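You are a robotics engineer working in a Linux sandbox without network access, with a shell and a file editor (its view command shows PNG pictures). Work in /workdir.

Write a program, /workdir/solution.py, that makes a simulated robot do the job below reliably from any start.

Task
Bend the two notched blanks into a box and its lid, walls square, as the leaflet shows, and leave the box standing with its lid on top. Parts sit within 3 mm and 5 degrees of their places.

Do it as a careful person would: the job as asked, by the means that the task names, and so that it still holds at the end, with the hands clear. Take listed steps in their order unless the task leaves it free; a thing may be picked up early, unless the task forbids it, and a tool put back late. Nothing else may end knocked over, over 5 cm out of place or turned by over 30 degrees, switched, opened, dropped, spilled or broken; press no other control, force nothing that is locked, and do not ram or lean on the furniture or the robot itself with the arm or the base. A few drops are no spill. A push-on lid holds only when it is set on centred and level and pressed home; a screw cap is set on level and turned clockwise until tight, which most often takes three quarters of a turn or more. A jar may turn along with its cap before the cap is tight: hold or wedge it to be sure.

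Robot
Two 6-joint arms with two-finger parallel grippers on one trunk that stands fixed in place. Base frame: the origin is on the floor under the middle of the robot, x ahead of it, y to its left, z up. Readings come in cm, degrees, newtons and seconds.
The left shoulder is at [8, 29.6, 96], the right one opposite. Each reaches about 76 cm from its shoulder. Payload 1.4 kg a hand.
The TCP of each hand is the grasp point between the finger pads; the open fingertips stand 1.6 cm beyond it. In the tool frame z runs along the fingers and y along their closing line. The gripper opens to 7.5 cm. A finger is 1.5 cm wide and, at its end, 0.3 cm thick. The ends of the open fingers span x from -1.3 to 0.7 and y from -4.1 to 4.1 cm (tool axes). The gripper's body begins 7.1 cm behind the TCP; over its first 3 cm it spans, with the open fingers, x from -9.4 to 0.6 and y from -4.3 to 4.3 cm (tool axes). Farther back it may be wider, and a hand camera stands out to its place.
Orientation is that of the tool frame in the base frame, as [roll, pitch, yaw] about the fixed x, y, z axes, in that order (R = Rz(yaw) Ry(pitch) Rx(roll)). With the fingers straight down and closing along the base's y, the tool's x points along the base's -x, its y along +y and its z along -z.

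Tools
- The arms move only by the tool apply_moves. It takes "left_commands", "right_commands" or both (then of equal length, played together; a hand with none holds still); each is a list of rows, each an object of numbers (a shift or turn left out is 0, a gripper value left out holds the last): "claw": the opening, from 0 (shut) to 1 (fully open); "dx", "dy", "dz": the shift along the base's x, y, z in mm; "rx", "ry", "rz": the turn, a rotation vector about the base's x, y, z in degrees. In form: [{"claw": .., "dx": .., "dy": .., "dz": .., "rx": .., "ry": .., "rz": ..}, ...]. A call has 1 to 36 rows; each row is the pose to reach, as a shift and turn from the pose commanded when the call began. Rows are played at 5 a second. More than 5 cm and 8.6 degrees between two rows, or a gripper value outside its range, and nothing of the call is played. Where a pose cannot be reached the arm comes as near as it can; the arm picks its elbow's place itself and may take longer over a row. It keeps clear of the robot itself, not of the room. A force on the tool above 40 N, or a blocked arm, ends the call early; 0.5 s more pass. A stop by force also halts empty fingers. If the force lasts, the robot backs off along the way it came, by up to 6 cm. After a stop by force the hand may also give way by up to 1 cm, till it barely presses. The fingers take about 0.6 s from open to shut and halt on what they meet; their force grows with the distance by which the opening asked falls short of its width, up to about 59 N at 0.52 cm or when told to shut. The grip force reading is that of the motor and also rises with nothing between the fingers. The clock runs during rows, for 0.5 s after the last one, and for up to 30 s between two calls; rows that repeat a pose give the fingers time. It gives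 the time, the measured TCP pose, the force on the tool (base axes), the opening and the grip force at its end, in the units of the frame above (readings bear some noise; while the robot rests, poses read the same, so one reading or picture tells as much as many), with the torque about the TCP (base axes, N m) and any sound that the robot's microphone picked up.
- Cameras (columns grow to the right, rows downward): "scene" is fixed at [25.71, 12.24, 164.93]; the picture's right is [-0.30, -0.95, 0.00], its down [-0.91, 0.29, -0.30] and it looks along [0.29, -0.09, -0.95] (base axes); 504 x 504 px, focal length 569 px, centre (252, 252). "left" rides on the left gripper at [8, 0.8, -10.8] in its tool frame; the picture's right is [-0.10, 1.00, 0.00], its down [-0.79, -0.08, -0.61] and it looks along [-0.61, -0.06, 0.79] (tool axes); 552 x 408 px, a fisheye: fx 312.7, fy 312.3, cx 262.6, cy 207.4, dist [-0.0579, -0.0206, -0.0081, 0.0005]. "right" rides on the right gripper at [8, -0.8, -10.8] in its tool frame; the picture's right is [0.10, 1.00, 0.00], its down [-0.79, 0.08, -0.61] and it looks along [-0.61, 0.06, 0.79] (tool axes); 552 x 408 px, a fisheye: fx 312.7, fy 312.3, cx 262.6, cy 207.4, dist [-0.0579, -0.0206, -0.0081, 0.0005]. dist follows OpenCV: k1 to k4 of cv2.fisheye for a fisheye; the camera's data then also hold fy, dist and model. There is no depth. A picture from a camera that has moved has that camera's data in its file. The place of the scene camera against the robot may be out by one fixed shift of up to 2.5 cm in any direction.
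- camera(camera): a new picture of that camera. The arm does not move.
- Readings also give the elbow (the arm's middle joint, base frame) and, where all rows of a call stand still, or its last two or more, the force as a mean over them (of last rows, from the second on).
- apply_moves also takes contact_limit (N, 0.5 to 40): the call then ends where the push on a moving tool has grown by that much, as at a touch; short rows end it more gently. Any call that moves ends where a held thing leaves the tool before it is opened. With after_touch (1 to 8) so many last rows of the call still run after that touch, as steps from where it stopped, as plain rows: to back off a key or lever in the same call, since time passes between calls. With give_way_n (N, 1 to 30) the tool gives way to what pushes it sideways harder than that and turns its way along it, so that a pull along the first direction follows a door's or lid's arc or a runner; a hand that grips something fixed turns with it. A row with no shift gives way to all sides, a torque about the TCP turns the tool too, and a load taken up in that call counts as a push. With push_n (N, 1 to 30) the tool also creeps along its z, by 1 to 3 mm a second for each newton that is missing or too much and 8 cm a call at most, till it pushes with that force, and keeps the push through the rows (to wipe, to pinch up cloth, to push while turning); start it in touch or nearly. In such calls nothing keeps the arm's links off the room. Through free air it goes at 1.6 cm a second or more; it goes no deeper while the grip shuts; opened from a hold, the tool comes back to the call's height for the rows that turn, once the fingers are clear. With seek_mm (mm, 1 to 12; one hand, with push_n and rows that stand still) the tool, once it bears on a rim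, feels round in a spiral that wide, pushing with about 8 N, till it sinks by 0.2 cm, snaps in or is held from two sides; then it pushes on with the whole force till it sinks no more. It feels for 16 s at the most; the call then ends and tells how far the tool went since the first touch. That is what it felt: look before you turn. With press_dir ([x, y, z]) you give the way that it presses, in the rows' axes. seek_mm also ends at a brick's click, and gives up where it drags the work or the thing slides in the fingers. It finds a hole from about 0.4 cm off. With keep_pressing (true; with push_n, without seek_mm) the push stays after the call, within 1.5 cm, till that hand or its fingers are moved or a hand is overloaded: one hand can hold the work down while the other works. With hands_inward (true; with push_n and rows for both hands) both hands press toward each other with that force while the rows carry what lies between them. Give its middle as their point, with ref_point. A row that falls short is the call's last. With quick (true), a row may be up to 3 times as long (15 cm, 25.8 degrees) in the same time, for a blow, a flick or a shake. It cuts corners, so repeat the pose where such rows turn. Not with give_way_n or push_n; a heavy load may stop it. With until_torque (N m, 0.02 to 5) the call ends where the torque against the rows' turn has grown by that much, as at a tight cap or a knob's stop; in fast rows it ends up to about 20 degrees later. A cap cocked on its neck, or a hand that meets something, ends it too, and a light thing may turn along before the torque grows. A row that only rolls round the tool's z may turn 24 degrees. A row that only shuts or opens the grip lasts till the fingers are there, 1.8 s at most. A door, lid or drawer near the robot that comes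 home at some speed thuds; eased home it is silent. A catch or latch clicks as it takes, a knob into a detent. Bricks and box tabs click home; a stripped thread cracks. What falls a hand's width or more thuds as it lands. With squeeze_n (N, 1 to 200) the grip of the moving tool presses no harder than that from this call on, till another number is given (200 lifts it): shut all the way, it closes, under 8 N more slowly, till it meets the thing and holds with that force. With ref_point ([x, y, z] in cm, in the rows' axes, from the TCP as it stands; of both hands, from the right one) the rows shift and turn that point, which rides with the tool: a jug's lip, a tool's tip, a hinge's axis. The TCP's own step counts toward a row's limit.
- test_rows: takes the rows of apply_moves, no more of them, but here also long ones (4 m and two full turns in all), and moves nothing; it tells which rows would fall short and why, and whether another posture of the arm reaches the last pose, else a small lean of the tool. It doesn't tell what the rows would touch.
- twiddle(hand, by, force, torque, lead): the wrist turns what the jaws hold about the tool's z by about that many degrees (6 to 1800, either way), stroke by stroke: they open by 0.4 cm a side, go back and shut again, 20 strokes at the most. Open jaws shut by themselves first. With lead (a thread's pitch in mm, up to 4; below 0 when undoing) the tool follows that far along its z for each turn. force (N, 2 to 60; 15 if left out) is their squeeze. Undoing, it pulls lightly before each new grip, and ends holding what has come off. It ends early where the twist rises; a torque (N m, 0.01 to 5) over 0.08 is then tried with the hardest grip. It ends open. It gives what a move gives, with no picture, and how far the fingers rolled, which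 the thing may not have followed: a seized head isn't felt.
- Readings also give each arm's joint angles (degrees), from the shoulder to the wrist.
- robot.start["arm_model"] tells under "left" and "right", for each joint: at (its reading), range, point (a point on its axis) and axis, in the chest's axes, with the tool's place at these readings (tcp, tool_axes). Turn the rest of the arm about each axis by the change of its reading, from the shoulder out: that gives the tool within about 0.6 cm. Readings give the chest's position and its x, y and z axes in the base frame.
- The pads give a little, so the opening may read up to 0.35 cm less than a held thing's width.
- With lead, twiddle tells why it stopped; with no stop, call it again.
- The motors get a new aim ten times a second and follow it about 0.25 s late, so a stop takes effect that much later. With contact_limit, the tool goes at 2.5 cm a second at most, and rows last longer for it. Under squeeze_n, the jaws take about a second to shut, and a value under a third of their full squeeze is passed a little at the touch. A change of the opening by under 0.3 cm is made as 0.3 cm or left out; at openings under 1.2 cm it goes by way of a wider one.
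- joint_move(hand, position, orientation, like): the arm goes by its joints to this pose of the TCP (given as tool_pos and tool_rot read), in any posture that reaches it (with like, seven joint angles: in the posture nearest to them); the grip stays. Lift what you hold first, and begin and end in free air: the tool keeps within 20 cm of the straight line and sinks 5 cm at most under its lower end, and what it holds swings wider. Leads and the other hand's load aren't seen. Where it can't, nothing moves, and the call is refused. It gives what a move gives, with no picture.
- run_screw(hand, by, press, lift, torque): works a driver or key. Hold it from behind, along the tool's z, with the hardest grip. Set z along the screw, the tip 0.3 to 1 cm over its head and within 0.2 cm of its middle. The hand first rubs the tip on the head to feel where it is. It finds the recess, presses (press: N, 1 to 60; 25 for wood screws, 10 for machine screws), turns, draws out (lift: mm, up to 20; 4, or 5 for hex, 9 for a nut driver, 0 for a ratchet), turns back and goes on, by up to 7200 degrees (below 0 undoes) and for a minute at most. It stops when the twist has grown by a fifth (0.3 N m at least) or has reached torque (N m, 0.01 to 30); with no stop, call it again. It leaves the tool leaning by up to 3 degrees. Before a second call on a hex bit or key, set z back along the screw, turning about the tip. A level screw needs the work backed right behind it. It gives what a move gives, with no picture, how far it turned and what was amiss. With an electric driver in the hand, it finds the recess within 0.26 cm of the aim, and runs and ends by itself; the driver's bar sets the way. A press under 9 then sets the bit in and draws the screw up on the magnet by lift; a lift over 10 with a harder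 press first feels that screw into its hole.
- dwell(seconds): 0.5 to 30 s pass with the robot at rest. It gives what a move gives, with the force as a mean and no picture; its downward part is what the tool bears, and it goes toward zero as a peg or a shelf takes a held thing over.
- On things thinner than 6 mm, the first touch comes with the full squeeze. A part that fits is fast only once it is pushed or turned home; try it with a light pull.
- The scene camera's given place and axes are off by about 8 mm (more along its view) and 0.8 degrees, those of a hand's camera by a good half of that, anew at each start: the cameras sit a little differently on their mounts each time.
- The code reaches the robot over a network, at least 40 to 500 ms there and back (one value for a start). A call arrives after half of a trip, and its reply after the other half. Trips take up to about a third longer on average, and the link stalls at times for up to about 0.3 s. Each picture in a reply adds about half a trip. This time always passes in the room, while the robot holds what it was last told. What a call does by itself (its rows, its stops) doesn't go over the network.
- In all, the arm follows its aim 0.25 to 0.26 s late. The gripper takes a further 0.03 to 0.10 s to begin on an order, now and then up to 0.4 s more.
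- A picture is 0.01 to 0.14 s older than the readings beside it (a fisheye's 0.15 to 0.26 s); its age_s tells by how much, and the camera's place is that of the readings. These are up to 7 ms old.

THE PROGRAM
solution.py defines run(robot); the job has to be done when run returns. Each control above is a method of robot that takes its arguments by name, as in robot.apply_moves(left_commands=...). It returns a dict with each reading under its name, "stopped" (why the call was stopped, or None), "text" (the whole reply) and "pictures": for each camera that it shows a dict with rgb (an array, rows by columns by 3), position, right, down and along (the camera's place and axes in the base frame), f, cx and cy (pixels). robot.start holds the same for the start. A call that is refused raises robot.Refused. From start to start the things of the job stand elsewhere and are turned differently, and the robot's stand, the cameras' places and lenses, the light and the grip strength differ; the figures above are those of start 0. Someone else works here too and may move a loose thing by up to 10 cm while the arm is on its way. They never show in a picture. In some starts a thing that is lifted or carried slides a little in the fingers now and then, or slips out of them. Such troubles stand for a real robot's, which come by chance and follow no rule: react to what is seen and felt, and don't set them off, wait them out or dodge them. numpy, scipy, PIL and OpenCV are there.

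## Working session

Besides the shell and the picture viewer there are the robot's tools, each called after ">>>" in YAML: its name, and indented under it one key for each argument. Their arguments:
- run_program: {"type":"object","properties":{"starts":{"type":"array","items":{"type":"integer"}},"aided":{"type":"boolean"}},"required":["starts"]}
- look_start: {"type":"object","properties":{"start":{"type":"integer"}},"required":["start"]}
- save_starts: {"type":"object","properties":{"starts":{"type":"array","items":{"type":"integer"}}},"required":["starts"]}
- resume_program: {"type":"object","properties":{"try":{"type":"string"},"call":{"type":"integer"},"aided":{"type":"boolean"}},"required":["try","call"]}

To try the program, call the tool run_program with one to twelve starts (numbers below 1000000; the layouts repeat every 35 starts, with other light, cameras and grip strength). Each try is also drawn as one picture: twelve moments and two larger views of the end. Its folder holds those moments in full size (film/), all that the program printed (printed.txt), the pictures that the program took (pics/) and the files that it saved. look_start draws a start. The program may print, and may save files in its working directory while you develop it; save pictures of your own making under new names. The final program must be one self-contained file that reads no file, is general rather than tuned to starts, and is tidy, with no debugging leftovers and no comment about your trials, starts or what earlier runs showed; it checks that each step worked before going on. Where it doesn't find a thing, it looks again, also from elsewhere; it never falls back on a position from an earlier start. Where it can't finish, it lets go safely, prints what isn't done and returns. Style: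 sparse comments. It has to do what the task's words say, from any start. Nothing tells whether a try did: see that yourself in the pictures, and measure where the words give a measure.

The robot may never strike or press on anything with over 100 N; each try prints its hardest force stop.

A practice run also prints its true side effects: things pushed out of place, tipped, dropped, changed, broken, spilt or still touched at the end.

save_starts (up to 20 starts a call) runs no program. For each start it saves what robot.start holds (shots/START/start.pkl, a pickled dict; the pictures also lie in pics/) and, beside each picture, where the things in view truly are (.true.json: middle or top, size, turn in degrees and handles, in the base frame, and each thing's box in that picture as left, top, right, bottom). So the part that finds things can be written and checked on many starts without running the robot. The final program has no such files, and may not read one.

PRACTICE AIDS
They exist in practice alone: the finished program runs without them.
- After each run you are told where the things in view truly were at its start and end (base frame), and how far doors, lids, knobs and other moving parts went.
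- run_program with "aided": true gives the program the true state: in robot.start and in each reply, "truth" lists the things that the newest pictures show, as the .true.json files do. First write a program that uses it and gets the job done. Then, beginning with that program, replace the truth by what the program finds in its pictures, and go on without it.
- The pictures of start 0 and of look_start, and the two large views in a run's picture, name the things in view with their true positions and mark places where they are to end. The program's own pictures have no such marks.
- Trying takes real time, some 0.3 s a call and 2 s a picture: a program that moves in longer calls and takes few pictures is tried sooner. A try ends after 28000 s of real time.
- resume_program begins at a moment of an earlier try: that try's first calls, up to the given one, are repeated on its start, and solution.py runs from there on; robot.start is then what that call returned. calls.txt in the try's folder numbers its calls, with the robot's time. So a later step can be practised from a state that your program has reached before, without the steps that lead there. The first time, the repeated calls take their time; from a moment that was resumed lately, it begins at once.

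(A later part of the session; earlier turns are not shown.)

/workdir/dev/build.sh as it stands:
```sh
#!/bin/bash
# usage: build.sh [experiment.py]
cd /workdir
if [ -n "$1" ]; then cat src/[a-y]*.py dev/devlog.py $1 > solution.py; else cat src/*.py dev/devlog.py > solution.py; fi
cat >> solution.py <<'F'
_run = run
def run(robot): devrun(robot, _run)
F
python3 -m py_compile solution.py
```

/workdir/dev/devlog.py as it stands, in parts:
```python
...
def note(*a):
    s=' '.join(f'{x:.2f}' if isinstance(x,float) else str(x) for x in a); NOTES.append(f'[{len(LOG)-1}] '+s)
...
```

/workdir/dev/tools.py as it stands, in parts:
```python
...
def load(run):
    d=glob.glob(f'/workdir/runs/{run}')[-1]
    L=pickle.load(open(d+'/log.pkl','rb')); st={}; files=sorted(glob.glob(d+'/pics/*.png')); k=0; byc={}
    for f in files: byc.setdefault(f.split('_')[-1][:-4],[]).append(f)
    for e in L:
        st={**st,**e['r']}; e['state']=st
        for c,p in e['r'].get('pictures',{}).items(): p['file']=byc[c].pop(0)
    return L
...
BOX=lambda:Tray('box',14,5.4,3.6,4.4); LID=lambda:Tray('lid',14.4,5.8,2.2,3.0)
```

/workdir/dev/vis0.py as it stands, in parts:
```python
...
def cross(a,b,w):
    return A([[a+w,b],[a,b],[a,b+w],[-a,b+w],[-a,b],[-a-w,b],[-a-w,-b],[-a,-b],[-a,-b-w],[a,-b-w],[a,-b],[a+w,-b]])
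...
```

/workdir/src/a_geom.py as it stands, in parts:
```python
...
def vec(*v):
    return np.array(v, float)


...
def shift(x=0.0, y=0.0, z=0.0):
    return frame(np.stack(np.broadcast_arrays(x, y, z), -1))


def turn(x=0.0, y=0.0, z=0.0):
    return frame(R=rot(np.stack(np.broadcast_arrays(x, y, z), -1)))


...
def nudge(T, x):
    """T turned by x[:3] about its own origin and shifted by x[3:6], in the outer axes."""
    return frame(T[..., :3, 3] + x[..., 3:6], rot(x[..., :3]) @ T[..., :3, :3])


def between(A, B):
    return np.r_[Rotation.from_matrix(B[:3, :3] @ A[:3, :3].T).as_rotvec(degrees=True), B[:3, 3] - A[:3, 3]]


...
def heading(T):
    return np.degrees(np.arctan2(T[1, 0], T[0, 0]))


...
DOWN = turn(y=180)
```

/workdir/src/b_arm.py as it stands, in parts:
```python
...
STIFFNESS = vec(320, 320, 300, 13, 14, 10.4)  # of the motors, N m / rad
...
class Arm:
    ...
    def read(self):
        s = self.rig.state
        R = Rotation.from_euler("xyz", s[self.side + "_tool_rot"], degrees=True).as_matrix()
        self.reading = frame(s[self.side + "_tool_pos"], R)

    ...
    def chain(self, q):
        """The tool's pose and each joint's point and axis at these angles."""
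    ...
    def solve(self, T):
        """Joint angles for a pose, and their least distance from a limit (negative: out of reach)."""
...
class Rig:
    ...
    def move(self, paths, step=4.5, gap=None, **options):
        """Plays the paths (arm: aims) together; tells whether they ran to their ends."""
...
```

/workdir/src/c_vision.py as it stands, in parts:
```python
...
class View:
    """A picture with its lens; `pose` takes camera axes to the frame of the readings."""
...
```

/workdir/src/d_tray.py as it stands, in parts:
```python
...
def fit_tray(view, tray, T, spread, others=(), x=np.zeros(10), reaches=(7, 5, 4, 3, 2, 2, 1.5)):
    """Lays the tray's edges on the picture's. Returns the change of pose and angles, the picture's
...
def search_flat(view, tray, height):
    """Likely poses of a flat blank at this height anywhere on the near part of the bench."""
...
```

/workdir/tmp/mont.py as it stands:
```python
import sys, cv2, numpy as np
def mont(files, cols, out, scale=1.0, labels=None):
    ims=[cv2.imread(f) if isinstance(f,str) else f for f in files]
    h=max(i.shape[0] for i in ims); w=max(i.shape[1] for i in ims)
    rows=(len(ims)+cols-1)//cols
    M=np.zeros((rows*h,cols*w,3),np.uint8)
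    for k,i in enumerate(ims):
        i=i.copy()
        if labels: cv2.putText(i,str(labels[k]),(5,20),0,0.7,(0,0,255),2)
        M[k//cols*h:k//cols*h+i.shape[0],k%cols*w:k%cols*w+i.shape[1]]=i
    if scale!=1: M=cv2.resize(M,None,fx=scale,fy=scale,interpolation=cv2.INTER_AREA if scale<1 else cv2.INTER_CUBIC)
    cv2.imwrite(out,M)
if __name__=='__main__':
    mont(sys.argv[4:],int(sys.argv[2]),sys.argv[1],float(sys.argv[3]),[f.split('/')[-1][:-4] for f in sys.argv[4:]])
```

View /workdir/runs/013_start14/film.png

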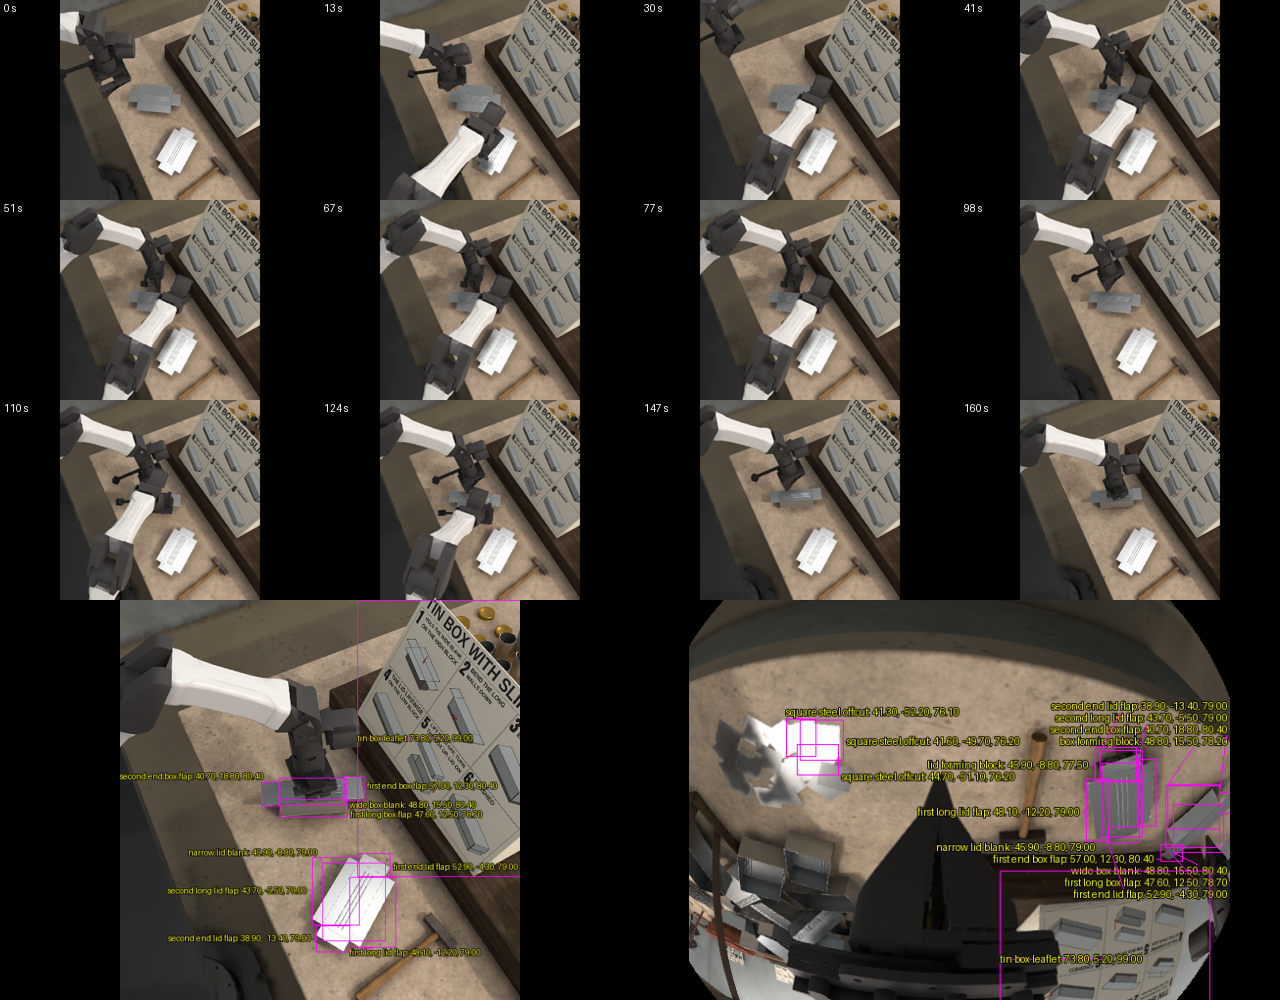

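```bash
cd /workdir; cat > tmp/t1.py <<'F'
exec(open('dev/tools.py').read())
L=load('013_start14')
for i in list(range(23,38))+list(range(61,76)):
    r=L[i]['r']; s='left' if i<50 else 'right'
    if s+'_force' not in r: continue
    o='left' if s=='right' else 'right'
    c=L[i]['kw'].get(s+'_commands',[{}])[-1]
    print(i,r['time_s'],np.array(r[s+'_tool_pos']),np.array(r.get(s+'_mean force',r[s+'_force'])),np.array(r[s+'_joint angles']),np.array(r[o+'_force']),np.array([c.get(k,0) for k in('dx','dy','dz','rx','ry','rz')]).round(1))
print(L[73]['r']['text'])
print(L[0]['r']['arm_model']['right']['range'])
F
python3 tmp/t1.py
```

```text
23 37.4 [52.3  18.95 82.15] [0.31 0.25 0.99] [ 6.7 43.3  0.  83.1 38.8 83.8 60.3] [ 0.5  0.8 20.4] [  1.5  -1.4 -16.3   0.1  -0.8  -0. ]
24 38.7 [52.35 18.94 82.09] [-0.82  0.45  0.79] [ 6.7 43.4  0.  83.1 38.6 83.7 60.3] [ 1.7  0.8 20.9] [ 0.7 -0.1 -1.   0.1 -0.1  0.2]
25 40.8 [52.06 19.11 81.36] [-1.31  0.55 10.16] [ 6.7 44.   0.  83.7 38.2 84.4 60.2] [ 1.2  0.8 19.8] [-15.2  10.2 -16.8   3.3   3.5  -0.4]
26 42.5 [52.04 19.03 81.01] [ 0.37  3.65 15.11] [ 5.8 45.4  0.  82.6 39.  81.4 60.2] [ 0.6 -0.3 20. ] [-4.7 -5.  -6.  -3.2  2.3 -0.2]
27 44.3 [51.78 18.87 80.14] [ 0.71  4.38 15.53] [ 5.7 47.   0.  81.9 39.5 80.3 60.3] [ 1.   0.3 20.7] [-11.7  -2.4  -7.3  -1.3   3.3  -0.4]
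28 46.0 [51.64 18.52 79.61] [ 1.72  7.2  14.12] [ 4.9 48.7  0.  81.1 39.8 76.9 60.3] [-0.5  0.2 19.9] [ -2.5 -11.7  -2.2  -5.4   2.1   0.3]
29 47.8 [51.43 18.16 79.11] [ 3.59  8.77 12.65] [ 4.7 50.2  0.  80.2 40.5 74.6 60.5] [ 0.2  0.5 20.9] [-7.8 -9.2 -1.5 -3.6  2.7 -0. ]
30 49.5 [51.2  17.72 78.73] [ 5.65 11.15  9.  ] [ 4.6 51.1  0.  80.1 40.3 72.5 60.8] [ 0.7 -0.3 21.1] [-6.5 -9.9  1.1 -3.8  2.4  0.2]
31 51.2 [51.04 17.25 78.56] [ 6.4  11.25  7.08] [ 4.6 52.2  0.  79.2 41.2 70.8 60.9] [ 1.4  1.1 19.5] [-4.3 -9.3  3.  -3.6  1.9  0.3]
32 52.9 [50.76 16.91 78.37] [ 6.07 12.44  4.79] [ 4.6 52.6  0.  79.5 41.1 69.4 61.4] [ 1.3  1.3 20.3] [-2.5 -7.3  3.7 -2.9  1.3  0.3]
33 54.7 [50.66 16.47 78.29] [ 6.46 13.41  3.3 ] [ 4.7 53.3  0.  78.8 41.5 68.  61.7] [ 1.5  0.6 20.5] [-1.3 -6.6  4.5 -2.7  1.   0.4]
34 56.4 [50.43 16.29 78.22] [ 7.78 12.84  1.78] [ 4.6 53.6  0.  78.9 41.8 67.  61.8] [-0.3 -0.1 20. ] [-0.1 -3.2  1.6 -1.4  0.6  0.3]
35 58.2 [50.24 16.2  78.08] [ 6.52 13.53  0.33] [ 4.7 54.1  0.  78.4 42.7 66.7 61.8] [-1.1 -0.4 21. ] [-1.9 -2.   1.1 -0.7  0.7  0. ]
36 59.9 [50.23 16.23 78.09] [ 8.13 12.74  0.28] [ 4.7 54.1  0.  78.4 42.7 66.7 61.8] [-0.2  0.  21.2] [-0.2 -0.2  0.1 -0.1  0.1 -0. ]
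37 61.6 [50.1  16.25 78.02] [ 9.78 14.12 -0.23] [ 4.6 54.1  0.  78.7 42.6 66.6 61.8] [-0.6 -0.4 21.8] [-0.8 -0.6  0.5 -0.2  0.2 -0. ]
61 112.7 [44.72  9.38 82.85] [-0.97 -0.86  1.13] [43.3 55.7  0.  58.3 47.6 97.2 74.4] [-0.5  0.5 23.3] [  1.    0.6 -19.2  -0.2   0.4   0. ]
62 114.0 [44.71  9.2  82.53] [1.38 1.29 0.22] [43.1 55.6  0.  59.2 47.1 97.2 74.4] [-0.4 -0.5 22.8] [ 0.1 -0.4 -1.6  0.1  0.1 -0.1]
63 115.4 [44.74  9.31 82.54] [1.23 1.35 0.44] [43.2 55.6  0.  59.2 46.8 97.1 74.4] [-1.  -0.4 22.7] [ 0.2  1.   0.9  0.2 -0.1 -0. ]
64 116.7 [44.73  9.33 82.56] [ 0.08  0.11 -0.36] [43.2 55.6  0.  59.2 46.8 97.1 74.4] [ 0.2  0.8 22.7] [-0.   0.2  0.8 -0.   0.1 -0.1]
65 118.8 [44.51  9.04 81.88] [-0.77 -0.85 13.22] [43.2 56.3  0.  59.2 47.2 97.2 74.3] [ 0.1  0.4 22.9] [-16.7 -20.2 -23.9  -5.4   3.8   0.8]
66 120.6 [44.46  9.19 81.36] [-0.47 -1.53 14.37] [42.9 51.8  0.  70.5 35.3 95.7 74.6] [ 0.2 -0.4 22.3] [ 4.7  6.5 -4.9  5.8 -3.7 -0.4]
67 122.4 [44.45  9.32 80.82] [-3.59 -5.02 13.57] [42.6 49.7  0.  77.2 27.1 94.7 74.7] [-0.1  0.7 23.7] [ 4.   5.5 -2.8  4.4 -2.8 -0.2]
68 124.1 [44.59  9.52 80.27] [-3.18 -4.83 13.28] [42.2 48.1  0.  83.6 18.  93.1 75.1] [ 0.   1.8 22.9] [ 6.2  8.2  0.1  5.6 -3.6 -0.2]
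69 125.9 [44.74  9.79 79.82] [-4.21 -7.02 11.9 ] [41.9 46.9  0.  90.3  7.3 91.7 75.3] [ 0.1  1.2 22.4] [ 7.2  9.5  3.2  6.3 -4.1 -0.2]
70 127.6 [44.94 10.14 79.47] [ -6.56 -10.42  10.68] [41.7 46.9  0.  94.3 -0.6 90.6 75.9] [-0.9  0.8 22.2] [ 7.1  9.7  6.3  5.8 -3.9 -0.1]
71 129.4 [45.14 10.45 79.22] [ -7.8  -11.87   7.38] [41.5 47.2  0.  97.5 -7.9 89.8 76.3] [-0.6  0.4 22.5] [ 7.4 10.2 10.7  6.1 -4.1  0. ]
72 131.1 [45.55 10.95 79.43] [ -9.55 -14.99   6.8 ] [ 41.3  47.8   0.   99.7 -14.9  88.8  76.8] [ 0.1  0.8 22.8] [ 7.3 10.5 16.1  5.9 -4.1  0.1]
73 132.8 [48.38 14.61 86.02] [-0.23 -0.56  0.97] [ 41.7  48.4   0.  100.5 -36.7  87.2  81.4] [ 0.3  1.7 23.8] [ 8.1 12.5 28.3  8.1 -5.7  0.3]
74 136.2 [44.64  9.37 84.44] [-0.35 -0.57 -1.1 ] [43.3 54.7  0.  56.4 50.6 97.1 74.7] [ 1.2  1.3 23. ] [-35.9 -53.1 -13.2 -42.9  28.1  -0.3]
75 138.5 [44.66  9.38 84.47] [-0.34 -0.2  -0.69] [43.3 54.7  0.  56.4 50.6 97.1 74.7] [-0.5  0.5 -0.7] [0 0 0 0 0 0]
time_s: 132.8
left_tool_pos: [46.08, 18.87, 81.44]
left_tool_rot: [-170.3, 10.7, 175.3]
left_force: [0.3, 1.7, 23.8]
left_mean force: [0.93, 1.67, 23.16]
left_moment: [-0.01, -0.01, 0.01]
left_finger_gap: 0.0
left_finger_force: 36.5
left_joint angles: [11.5, 38.2, 0.0, 91.8, 38.3, 81.6, 6.7]
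left_elbow: [24.0, 26.29, 116.7]
right_tool_pos: [48.38, 14.61, 86.02]
right_tool_rot: [112.4, 6.9, 137.5]
right_force: [-0.8, -0.7, 0.9]
right_mean force: [-0.23, -0.56, 0.97]
right_moment: [-0.03, -0.02, -0.01]
right_finger_gap: 0.0
right_finger_force: 41.0
right_joint angles: [41.7, 48.4, 0.0, 100.5, -36.7, 87.2, 81.4]
right_elbow: [22.2, -15.51, 113.49]
right joints allow a turn about the tool's z of: [30.0, -200.0]
chest position: [-0.04, -0.01, 96.0]
chest axes: [[1.0, 0.0, 0.0003], [0.0, 1.0, 0.0001], [-0.0003, -0.0001, 1.0]]
[[-148.0, 173.0], [-88.0, 118.0], [0.0, 0.0], [2.0, 175.0], [-88.0, 88.0], [2.0, 178.0], [-118.0, 118.0]]
```

```bash
cd /workdir; ls runs/013_start14 runs/013_start14/film runs/013_start14/pics; python3 tmp/mont.py tmp/m.png 2 1 runs/013_start14/pics/*_0* 2>/dev/null; cat tmp/mont.py
```

```text
runs/013_start14:
calls.txt
film
film.png
log.pkl
notes.txt
pics
printed.txt
solution.py

runs/013_start14/film:
00_0s.png
01_13s.png
02_30s.png
03_41s.png
04_51s.png
05_67s.png
06_77s.png
07_98s.png
08_110s.png
09_124s.png
10_147s.png
11_160s.png

runs/013_start14/pics:
000_left.json
000_left.png
000_right.json
000_right.png
000_scene.json
000_scene.png
002_left.json
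002_left.png
003_right.json
003_right.png
005_left.json
005_left.png
007_right.json
007_right.png
009_left.json
009_left.png
010_right.json
010_right.png
013_left.json
013_left.png
014_right.json
014_right.png
018_right.json
018_right.png
028_left.json
028_left.png
065_left.json
065_left.png
066_right.json
066_right.png
071_left.json
071_left.png
079_right.json
079_right.png
099_right.json
099_right.png
100_left.json
100_left.png
104_left.json
104_left.png
107_left.json
107_left.png
109_left.json
109_left.png
111_left.json
111_left.png
import sys, cv2, numpy as np
def mont(files, cols, out, scale=1.0, labels=None):
    ims=[cv2.imread(f) if isinstance(f,str) else f for f in files]
    h=max(i.shape[0] for i in ims); w=max(i.shape[1] for i in ims)
    rows=(len(ims)+cols-1)//cols
    M=np.zeros((rows*h,cols*w,3),np.uint8)
    for k,i in enumerate(ims):
        i=i.copy()
        if labels: cv2.putText(i,str(labels[k]),(5,20),0,0.7,(0,0,255),2)
        M[k//cols*h:k//cols*h+i.shape[0],k%cols*w:k%cols*w+i.shape[1]]=i
    if scale!=1: M=cv2.resize(M,None,fx=scale,fy=scale,interpolation=cv2.INTER_AREA if scale<1 else cv2.INTER_CUBIC)
    cv2.imwrite(out,M)
if __name__=='__main__':
    mont(sys.argv[4:],int(sys.argv[2]),sys.argv[1],float(sys.argv[3]),[f.split('/')[-1][:-4] for f in sys.argv[4:]])
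```

```bash
cd /workdir; ls shots | tr '\n' ' '; ls tmp | head -80 | tr '\n' ' '; cat > tmp/lay.py <<'F'
exec(open('dev/tools.py').read())
import pickle
out={}
for s in range(20):
    res=[]
    for st in (s,s+35):
        S=pickle.load(open(f'shots/{st}/start.pkl','rb'))
        v=View(S['pictures']['scene']); r=[]
        for tray in (BOX(),LID()):
            spread = np.diag(vec(3, 3, 4, 1, 1, 1.5, 0.1, 0.1, 0.1, 0.1) ** 2)
            fits = [(T, fit_tray(v, tray, T, spread)) for T in search_flat(v, tray, 76 + tray.block_height)]
            if not fits: r.append(None); continue
            T,f=max(fits,key=lambda f:f[1][2]*f[1][3])
            r.append((round(T[0,3],1),round(T[1,3],1),round((heading(nudge(T,f[0]))+90)%180-90),round(f[2],2)))
        res.append(r)
    print(s,*[[tuple(map(float,x)) if x else None for x in r] for r in res])
F
python3 tmp/lay.py
```

```text
0 1 10 11 12 13 14 15 16 17 18 19 2 3 35 36 37 38 39 4 40 41 42 43 44 45 46 47 48 49 5 50 51 52 53 54 6 7 8 9 a1.py a2.py a3.py a4.py a5.py a6.py fc.pkl fing.py leaf.png looks.pkl m.png mont.py ortho.py stiff.py t1.py 0 [(45.9, 15.5, 18.0, 1.0), (45.3, -2.8, 2.0, 1.0)] [(49.5, 11.9, 17.0, 0.97), (48.3, -7.0, 1.0, 1.0)]
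1 [(45.9, 11.0, 1.0, 1.0), (51.9, -10.3, 30.0, 1.0)] [(44.7, 11.3, 1.0, 1.0), (50.4, -9.7, 29.0, 1.0)]
2 [(37.2, 6.5, 14.0, 1.0), (38.1, -13.6, -11.0, 1.0)] [(35.4, 7.7, 14.0, 1.0), (36.6, -12.4, -11.0, 1.0)]
3 [(44.7, 20.3, -18.0, 1.0), (45.0, -0.4, -38.0, 1.0)] [(45.0, 21.2, -18.0, 1.0), (45.3, -0.1, -38.0, 1.0)]
4 [(51.0, 16.1, 7.0, 0.69), (49.5, 3.2, 2.0, 1.0)] [(48.6, 14.9, 7.0, 0.92), (47.1, 2.6, 3.0, 1.0)]
5 [(47.7, 11.0, -5.0, 1.0), (52.2, -4.6, 10.0, 1.0)] [(48.3, 10.1, -6.0, 0.77), (52.5, -5.8, 9.0, 0.97)]
6 [(42.3, 8.6, -15.0, 1.0), (48.0, -4.0, -12.0, 0.98)] [(41.4, 7.4, -15.0, 1.0), (47.1, -5.2, -12.0, 0.94)]
7 [(50.7, 4.7, -17.0, 0.83), (46.5, -14.2, 2.0, 0.95)] [(53.1, 6.8, -17.0, 1.0), (48.6, -13.3, 2.0, 1.0)]
8 [(47.7, 12.2, -14.0, 1.0), (48.3, -7.6, -14.0, 1.0)] [(46.5, 11.9, -14.0, 1.0), (47.4, -7.9, -14.0, 1.0)]
9 [(46.8, 23.6, 26.0, 1.0), (50.7, 0.5, 12.0, 1.0)] [(49.2, 20.3, 26.0, 0.98), (53.1, -2.8, 12.0, 1.0)]
10 [(53.4, 0.5, 23.0, 1.0), (45.6, -15.4, 0.0, 1.0)] [(53.7, 2.9, 23.0, 1.0), (45.9, -13.0, 0.0, 1.0)]
11 [(39.9, -0.7, -16.0, 0.88), (41.1, -15.1, 26.0, 0.86)] [(43.2, -0.1, -16.0, 0.97), (44.7, -14.5, 26.0, 0.96)]
12 [(43.8, 9.2, 11.0, 0.65), (45.0, -4.0, -10.0, 0.86)] [(43.8, 11.6, 12.0, 0.91), (45.0, -1.9, -9.0, 0.78)]
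13 [(44.1, 16.7, 3.0, 0.92), (45.0, 3.2, -37.0, 0.83)] [(43.2, 17.0, 3.0, 0.94), (44.4, 3.8, -36.0, 0.91)]
14 [(48.0, 14.6, -32.0, 0.99), (45.9, -8.8, 33.0, 1.0)] [(51.3, 17.0, -32.0, 0.86), (49.2, -6.7, 33.0, 1.0)]
15 [(43.5, 19.7, -35.0, 0.96), (54.9, 1.7, 47.0, 0.56)] [(39.3, 17.0, -37.0, 0.88), (38.7, 0.8, -3.0, 1.0)]
16 [(45.3, 0.8, 18.0, 1.0), (45.3, -15.7, 24.0, 1.0)] [(43.8, 0.5, 18.0, 1.0), (43.8, -16.3, 24.0, 1.0)]
17 [(37.2, 8.9, -21.0, 0.93), (33.0, -12.4, -38.0, 0.85)] [(35.7, 9.5, -22.0, 0.98), (31.2, -11.2, -39.0, 0.82)]
18 [(41.4, 12.2, -21.0, 1.0), (47.4, -2.8, -19.0, 1.0)] [(44.4, 16.1, -22.0, 0.99), (50.4, 0.8, -19.0, 1.0)]
19 [(42.6, 17.6, -20.0, 1.0), (41.7, -4.3, 26.0, 1.0)] [(44.4, 16.4, -20.0, 0.82), (43.5, -4.6, 26.0, 1.0)]
```

```bash
cd /workdir; cat > tmp/t2.py <<'F'
exec(open('dev/tools.py').read())
L=load('013_start14')
class R: start=L[0]['r']
rig=Rig(R)
for i,e in enumerate(L):
    if e['name']!='apply_moves': continue
    for a in rig.arms:
        c=e['kw'].get(a.side+'_commands')
        if c: a.aim=nudge(a.aim,np.array([c[-1].get(k,0) for k in('rx','ry','rz','dx','dy','dz')])/vec(1,1,1,10,10,10))
    rig.state.update(e['r'])
    for a in rig.arms: a.read()
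    if i in list(range(24,36))+list(range(64,76)):
        a=rig.left if i<50 else rig.right
        q=a.solve(a.reading)[0]; lead=a.solve(a.aim)[0]-q
        T,P,A=a.chain(q); F=-np.array(e['r'].get(a.side+'_mean force',e['r'][a.side+'_force'])); M=-np.array(e['r'][a.side+'_moment'])
        tau=np.cross(A,(T[:3,3]-P)/100)@F+A@M
        print(i,'K*lead',np.radians(lead)*STIFFNESS,'J^T w',tau,'M',M,'lead',lead)
F
python3 tmp/t2.py
```

```text
24 K*lead [ 0.45  0.47  1.29 -0.13  0.07  0.1 ] J^T w [ 0.11  0.21 -0.1  -0.2   0.    0.04] M [-0.   -0.03  0.01] lead [ 0.08  0.08  0.25 -0.58  0.29  0.53]
25 K*lead [-0.08  4.22  2.51  0.41  0.57 -0.09] J^T w [ 0.13  4.44  2.32  0.11  0.55 -0.08] M [ 0.07  0.06 -0.02] lead [-0.01  0.76  0.48  1.81  2.35 -0.49]
26 K*lead [ 1.81  5.92  3.19  0.51  0.42 -0.11] J^T w [ 1.72  6.8   3.96  0.48  0.39 -0.11] M [ 0.05  0.01 -0.  ] lead [ 0.32  1.06  0.61  2.27  1.74 -0.59]
27 K*lead [ 1.95  4.03  5.61  0.88  0.28 -0.18] J^T w [ 2.09  7.06  4.1   0.52  0.37 -0.1 ] M [ 0.08  0.07 -0.01] lead [ 0.35  0.72  1.07  3.89  1.16 -0.98]
28 K*lead [ 3.51  5.65  2.65  1.03 -0.23 -0.13] J^T w [ 3.52  6.49  3.87  0.55 -0.1  -0.08] M [-0.    0.03 -0.04] lead [ 0.63  1.01  0.51  4.53 -0.93 -0.73]
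29 K*lead [ 4.94  4.63  4.15  1.24 -0.62 -0.12] J^T w [ 4.43  6.18  4.09  0.92 -0.44 -0.05] M [-0.05  0.1  -0.02] lead [ 0.88  0.83  0.79  5.48 -2.54 -0.66]
30 K*lead [ 5.87  5.28  2.09  1.58 -1.09 -0.11] J^T w [ 5.77  4.91  3.84  1.28 -1.03 -0.04] M [-0.03  0.13 -0.04] lead [ 1.05  0.95  0.4   6.94 -4.47 -0.63]
31 K*lead [ 6.14  3.82  4.66  1.62 -1.57 -0.06] J^T w [ 5.91  4.2   3.6   1.38 -1.22 -0.02] M [-0.09  0.14 -0.03] lead [ 1.1   0.68  0.89  7.14 -6.44 -0.34]
32 K*lead [ 6.58  4.53  1.15  1.81 -1.97 -0.09] J^T w [ 6.43  3.09  2.89  1.22 -1.61 -0.  ] M [-0.16  0.12 -0.07] lead [ 1.18  0.81  0.22  7.96 -8.07 -0.51]
33 K*lead [ 6.37  2.73  2.21  1.84 -2.31 -0.09] J^T w [ 6.9   2.54  2.68  1.31 -1.88  0.07] M [-0.19  0.17 -0.04] lead [ 1.14  0.49  0.42  8.1  -9.46 -0.48]
34 K*lead [ 6.7   3.09  0.61  1.82 -2.43 -0.05] J^T w [ 6.83  2.1   2.77  1.56 -1.98 -0.  ] M [-0.23  0.15 -0.06] lead [ 1.2   0.55  0.12  8.01 -9.93 -0.27]
35 K*lead [ 6.88  0.25  4.42  1.67 -2.54 -0.03] J^T w [ 6.97  1.22  1.98  1.25 -2.19  0.05] M [-0.24  0.13 -0.08] lead [  1.23   0.05   0.84   7.36 -10.39  -0.17]
64 K*lead [-0.33  1.06 -2.84  0.09 -0.06  0.05] J^T w [ 0.01 -0.19 -0.09 -0.   -0.06 -0.  ] M [0.05 0.03 0.02] lead [-0.06  0.19 -0.54  0.38 -0.23  0.28]
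65 K*lead [ 0.1   5.42  3.89  0.8   0.21 -0.13] J^T w [ 0.04  6.85  3.79  0.58  0.27 -0.12] M [-0.03  0.02  0.01] lead [ 0.02  0.97  0.74  3.53  0.85 -0.69]
66 K*lead [-0.3   5.83  3.3   0.44  0.16 -0.09] J^T w [ 0.39  7.39  4.18  0.86  0.2  -0.13] M [ 0.02  0.01 -0.01] lead [-0.05  1.04  0.63  1.92  0.66 -0.5 ]
67 K*lead [-0.37  5.66  2.11  0.19  0.13 -0.04] J^T w [ 0.5   6.26  2.49 -0.05  0.26  0.01] M [-0.02 -0.03 -0.02] lead [-0.07  1.01  0.4   0.84  0.55 -0.24]
68 K*lead [ 0.52  3.6   3.46 -0.29  0.16  0.02] J^T w [ 0.57  6.11  2.51  0.22  0.29 -0.03] M [ 0.02 -0.07 -0.04] lead [ 0.09  0.65  0.66 -1.27  0.65  0.12]
69 K*lead [ 0.69  4.07 -0.9  -0.55  0.09  0.16] J^T w [ 1.05  5.07  1.36 -0.05  0.14 -0.01] M [-0.   -0.03  0.01] lead [ 0.12  0.73 -0.17 -2.44  0.37  0.85]
70 K*lead [ 0.92  2.56 -0.07 -1.16  0.03  0.24] J^T w [ 1.36  3.7  -0.49 -0.81  0.1   0.2 ] M [ 0.07 -0.05 -0.06] lead [ 0.16  0.46 -0.01 -5.1   0.13  1.32]
71 K*lead [ 0.79  2.05 -1.03 -1.84 -0.12  0.39] J^T w [ 1.44  1.59 -2.3  -1.43  0.03  0.31] M [ 0.1  -0.05 -0.05] lead [ 0.14  0.37 -0.2  -8.09 -0.49  2.15]
72 K*lead [ 1.66  1.31 -2.76 -2.38 -0.15  0.55] J^T w [ 1.99  0.69 -3.67 -1.94 -0.05  0.39] M [ 0.19 -0.11 -0.03] lead [  0.3    0.23  -0.53 -10.5   -0.6    3.01]
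73 K*lead [-0.21  0.89  0.83 -0.11 -0.08  0.05] J^T w [ 0.14  0.52  0.23  0.15 -0.02  0.  ] M [0.03 0.02 0.01] lead [-0.04  0.16  0.16 -0.5  -0.31  0.29]
74 K*lead [-0.63 -0.4  -1.72  0.07 -0.01 -0.05] J^T w [ 0.12 -0.63 -0.49 -0.19 -0.01 -0.02] M [-0.06 -0.01  0.04] lead [-0.11 -0.07 -0.33  0.29 -0.04 -0.29]
75 K*lead [-0.59 -0.71 -0.82  0.04 -0.01 -0.05] J^T w [-0.09 -0.41 -0.32 -0.14  0.01  0.05] M [-0.   -0.   -0.03] lead [-0.11 -0.13 -0.16  0.17 -0.04 -0.28]
```

```bash
cd /workdir; cat > dev/e7.py <<'F'
def run(robot):
    rig=Rig(robot)
    for name,lean,roll,dx in (('vert',0,0,0),('lean30',30,0,0),('lean45',45,0,0),('lean45 off',45,0,3),('lean45 roll',45,90,0),('lean80',80,0,0)):
        P={a:shift(40+a.sign*dx/2,a.sign*9,90)@turn(x=-a.sign*lean)@turn(z=a.sign*roll)@DOWN for a in rig.arms}
        rig.move({a:[T] for a,T in P.items()},step=3,gap=0)
        for a in rig.arms: note(name,a.side,between(a.reading,P[a]))
        r=robot.test_rows(**{a.side+'_commands':[dict(dy=-a.sign*5.0*(i+1)) for i in range(30)] for a in rig.arms})
        note(r['text'][:700])
F
dev/build.sh dev/e7.py
```

```text
(no output)
```

>>> run_program:
  starts: [1]

```text
start 1: the program ran to its end; ended at 18 s after 12 calls; force stops 0; side effects: none; picture: runs/014_start1/film.png
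truly, at the start (base frame, cm): 
truly, at the end (base frame, cm):
```

```bash
cd /workdir; cat runs/$(ls runs | tail -1)/notes.txt | cut -c1-700
```

```text
[1] vert left [ 0.4   0.3   0.3  -0.14  0.23 -0.13]
[1] vert right [-0.4   0.2  -0.5  -0.06 -0.27 -0.15]
[2] left hand would fall short: row 23, 24, 25, 26, 27, 28, 29, 30 (row 23: joint 4 at its end (1 is at the shoulder); short by 0.5 cm and 0.0 degrees; no clear posture reaches the last pose from here)
right hand would fall short: row 23, 24, 25, 26, 27, 28, 29, 30 (row 23: joint 4 at its end (1 is at the shoulder); short by 0.7 cm and 0.0 degrees; no clear posture reaches the last pose from here)
[3] lean30 left [-0.3  -0.2  -0.5   0.04 -0.05  0.19]
[3] lean30 right [ 0.6  -0.3   0.3   0.06  0.02  0.02]
[4] every row is in reach
[5] lean45 left [-0.3  -0.3  -0.3   0.01 -0.06  0.09]
[5] lean45 right [ 0.7  -0.3   0.4   0.02  0.01  0.06]
[6] every row is in reach
[7] lean45 off left [-0.3   0.1  -0.3   0.09  0.03 -0.02]
[7] lean45 off right [ 0.6  -0.2  -0.    0.06 -0.02  0.17]
[8] every row is in reach
[9] lean45 roll left [-0.2  -0.14  0.24 -0.11 -0.08  0.18]
[9] lean45 roll right [ 0.3   0.07 -0.53  0.05  0.02  0.21]
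[10] left hand would fall short: row 15, 16, 17, 18, 19, 20, 21, 22, 23, 24, 25, 26, 27, 28, 29, 30 (row 15: joint 6 at its end (1 is at the shoulder); short by 0.6 cm and 0.0 degrees; no clear posture reaches the last pose from here; it does with the tool turned by [0.0, 11.0, -11.0] degrees about the base axes)
right hand would fall short: row 15, 16, 17, 18, 19, 20, 21, 22, 23, 24, 25, 26, 27, 28, 29, 30 (row 15: joint 6 at its end (1 is at the shoulder); short by 0.7 cm and 0.0 degrees; no clear posture reaches the last pose from here; it does with the tool turned by [0.0, 11.0, 11.0] degrees about the base axes)
[11] lean80 left [-0.4  -0.   -0.3  -0.03  0.    0.03]
[11] lean80 right [ 0.3  -0.1   0.5  -0.21 -0.04  0.03]
[12] every row is in reach
```

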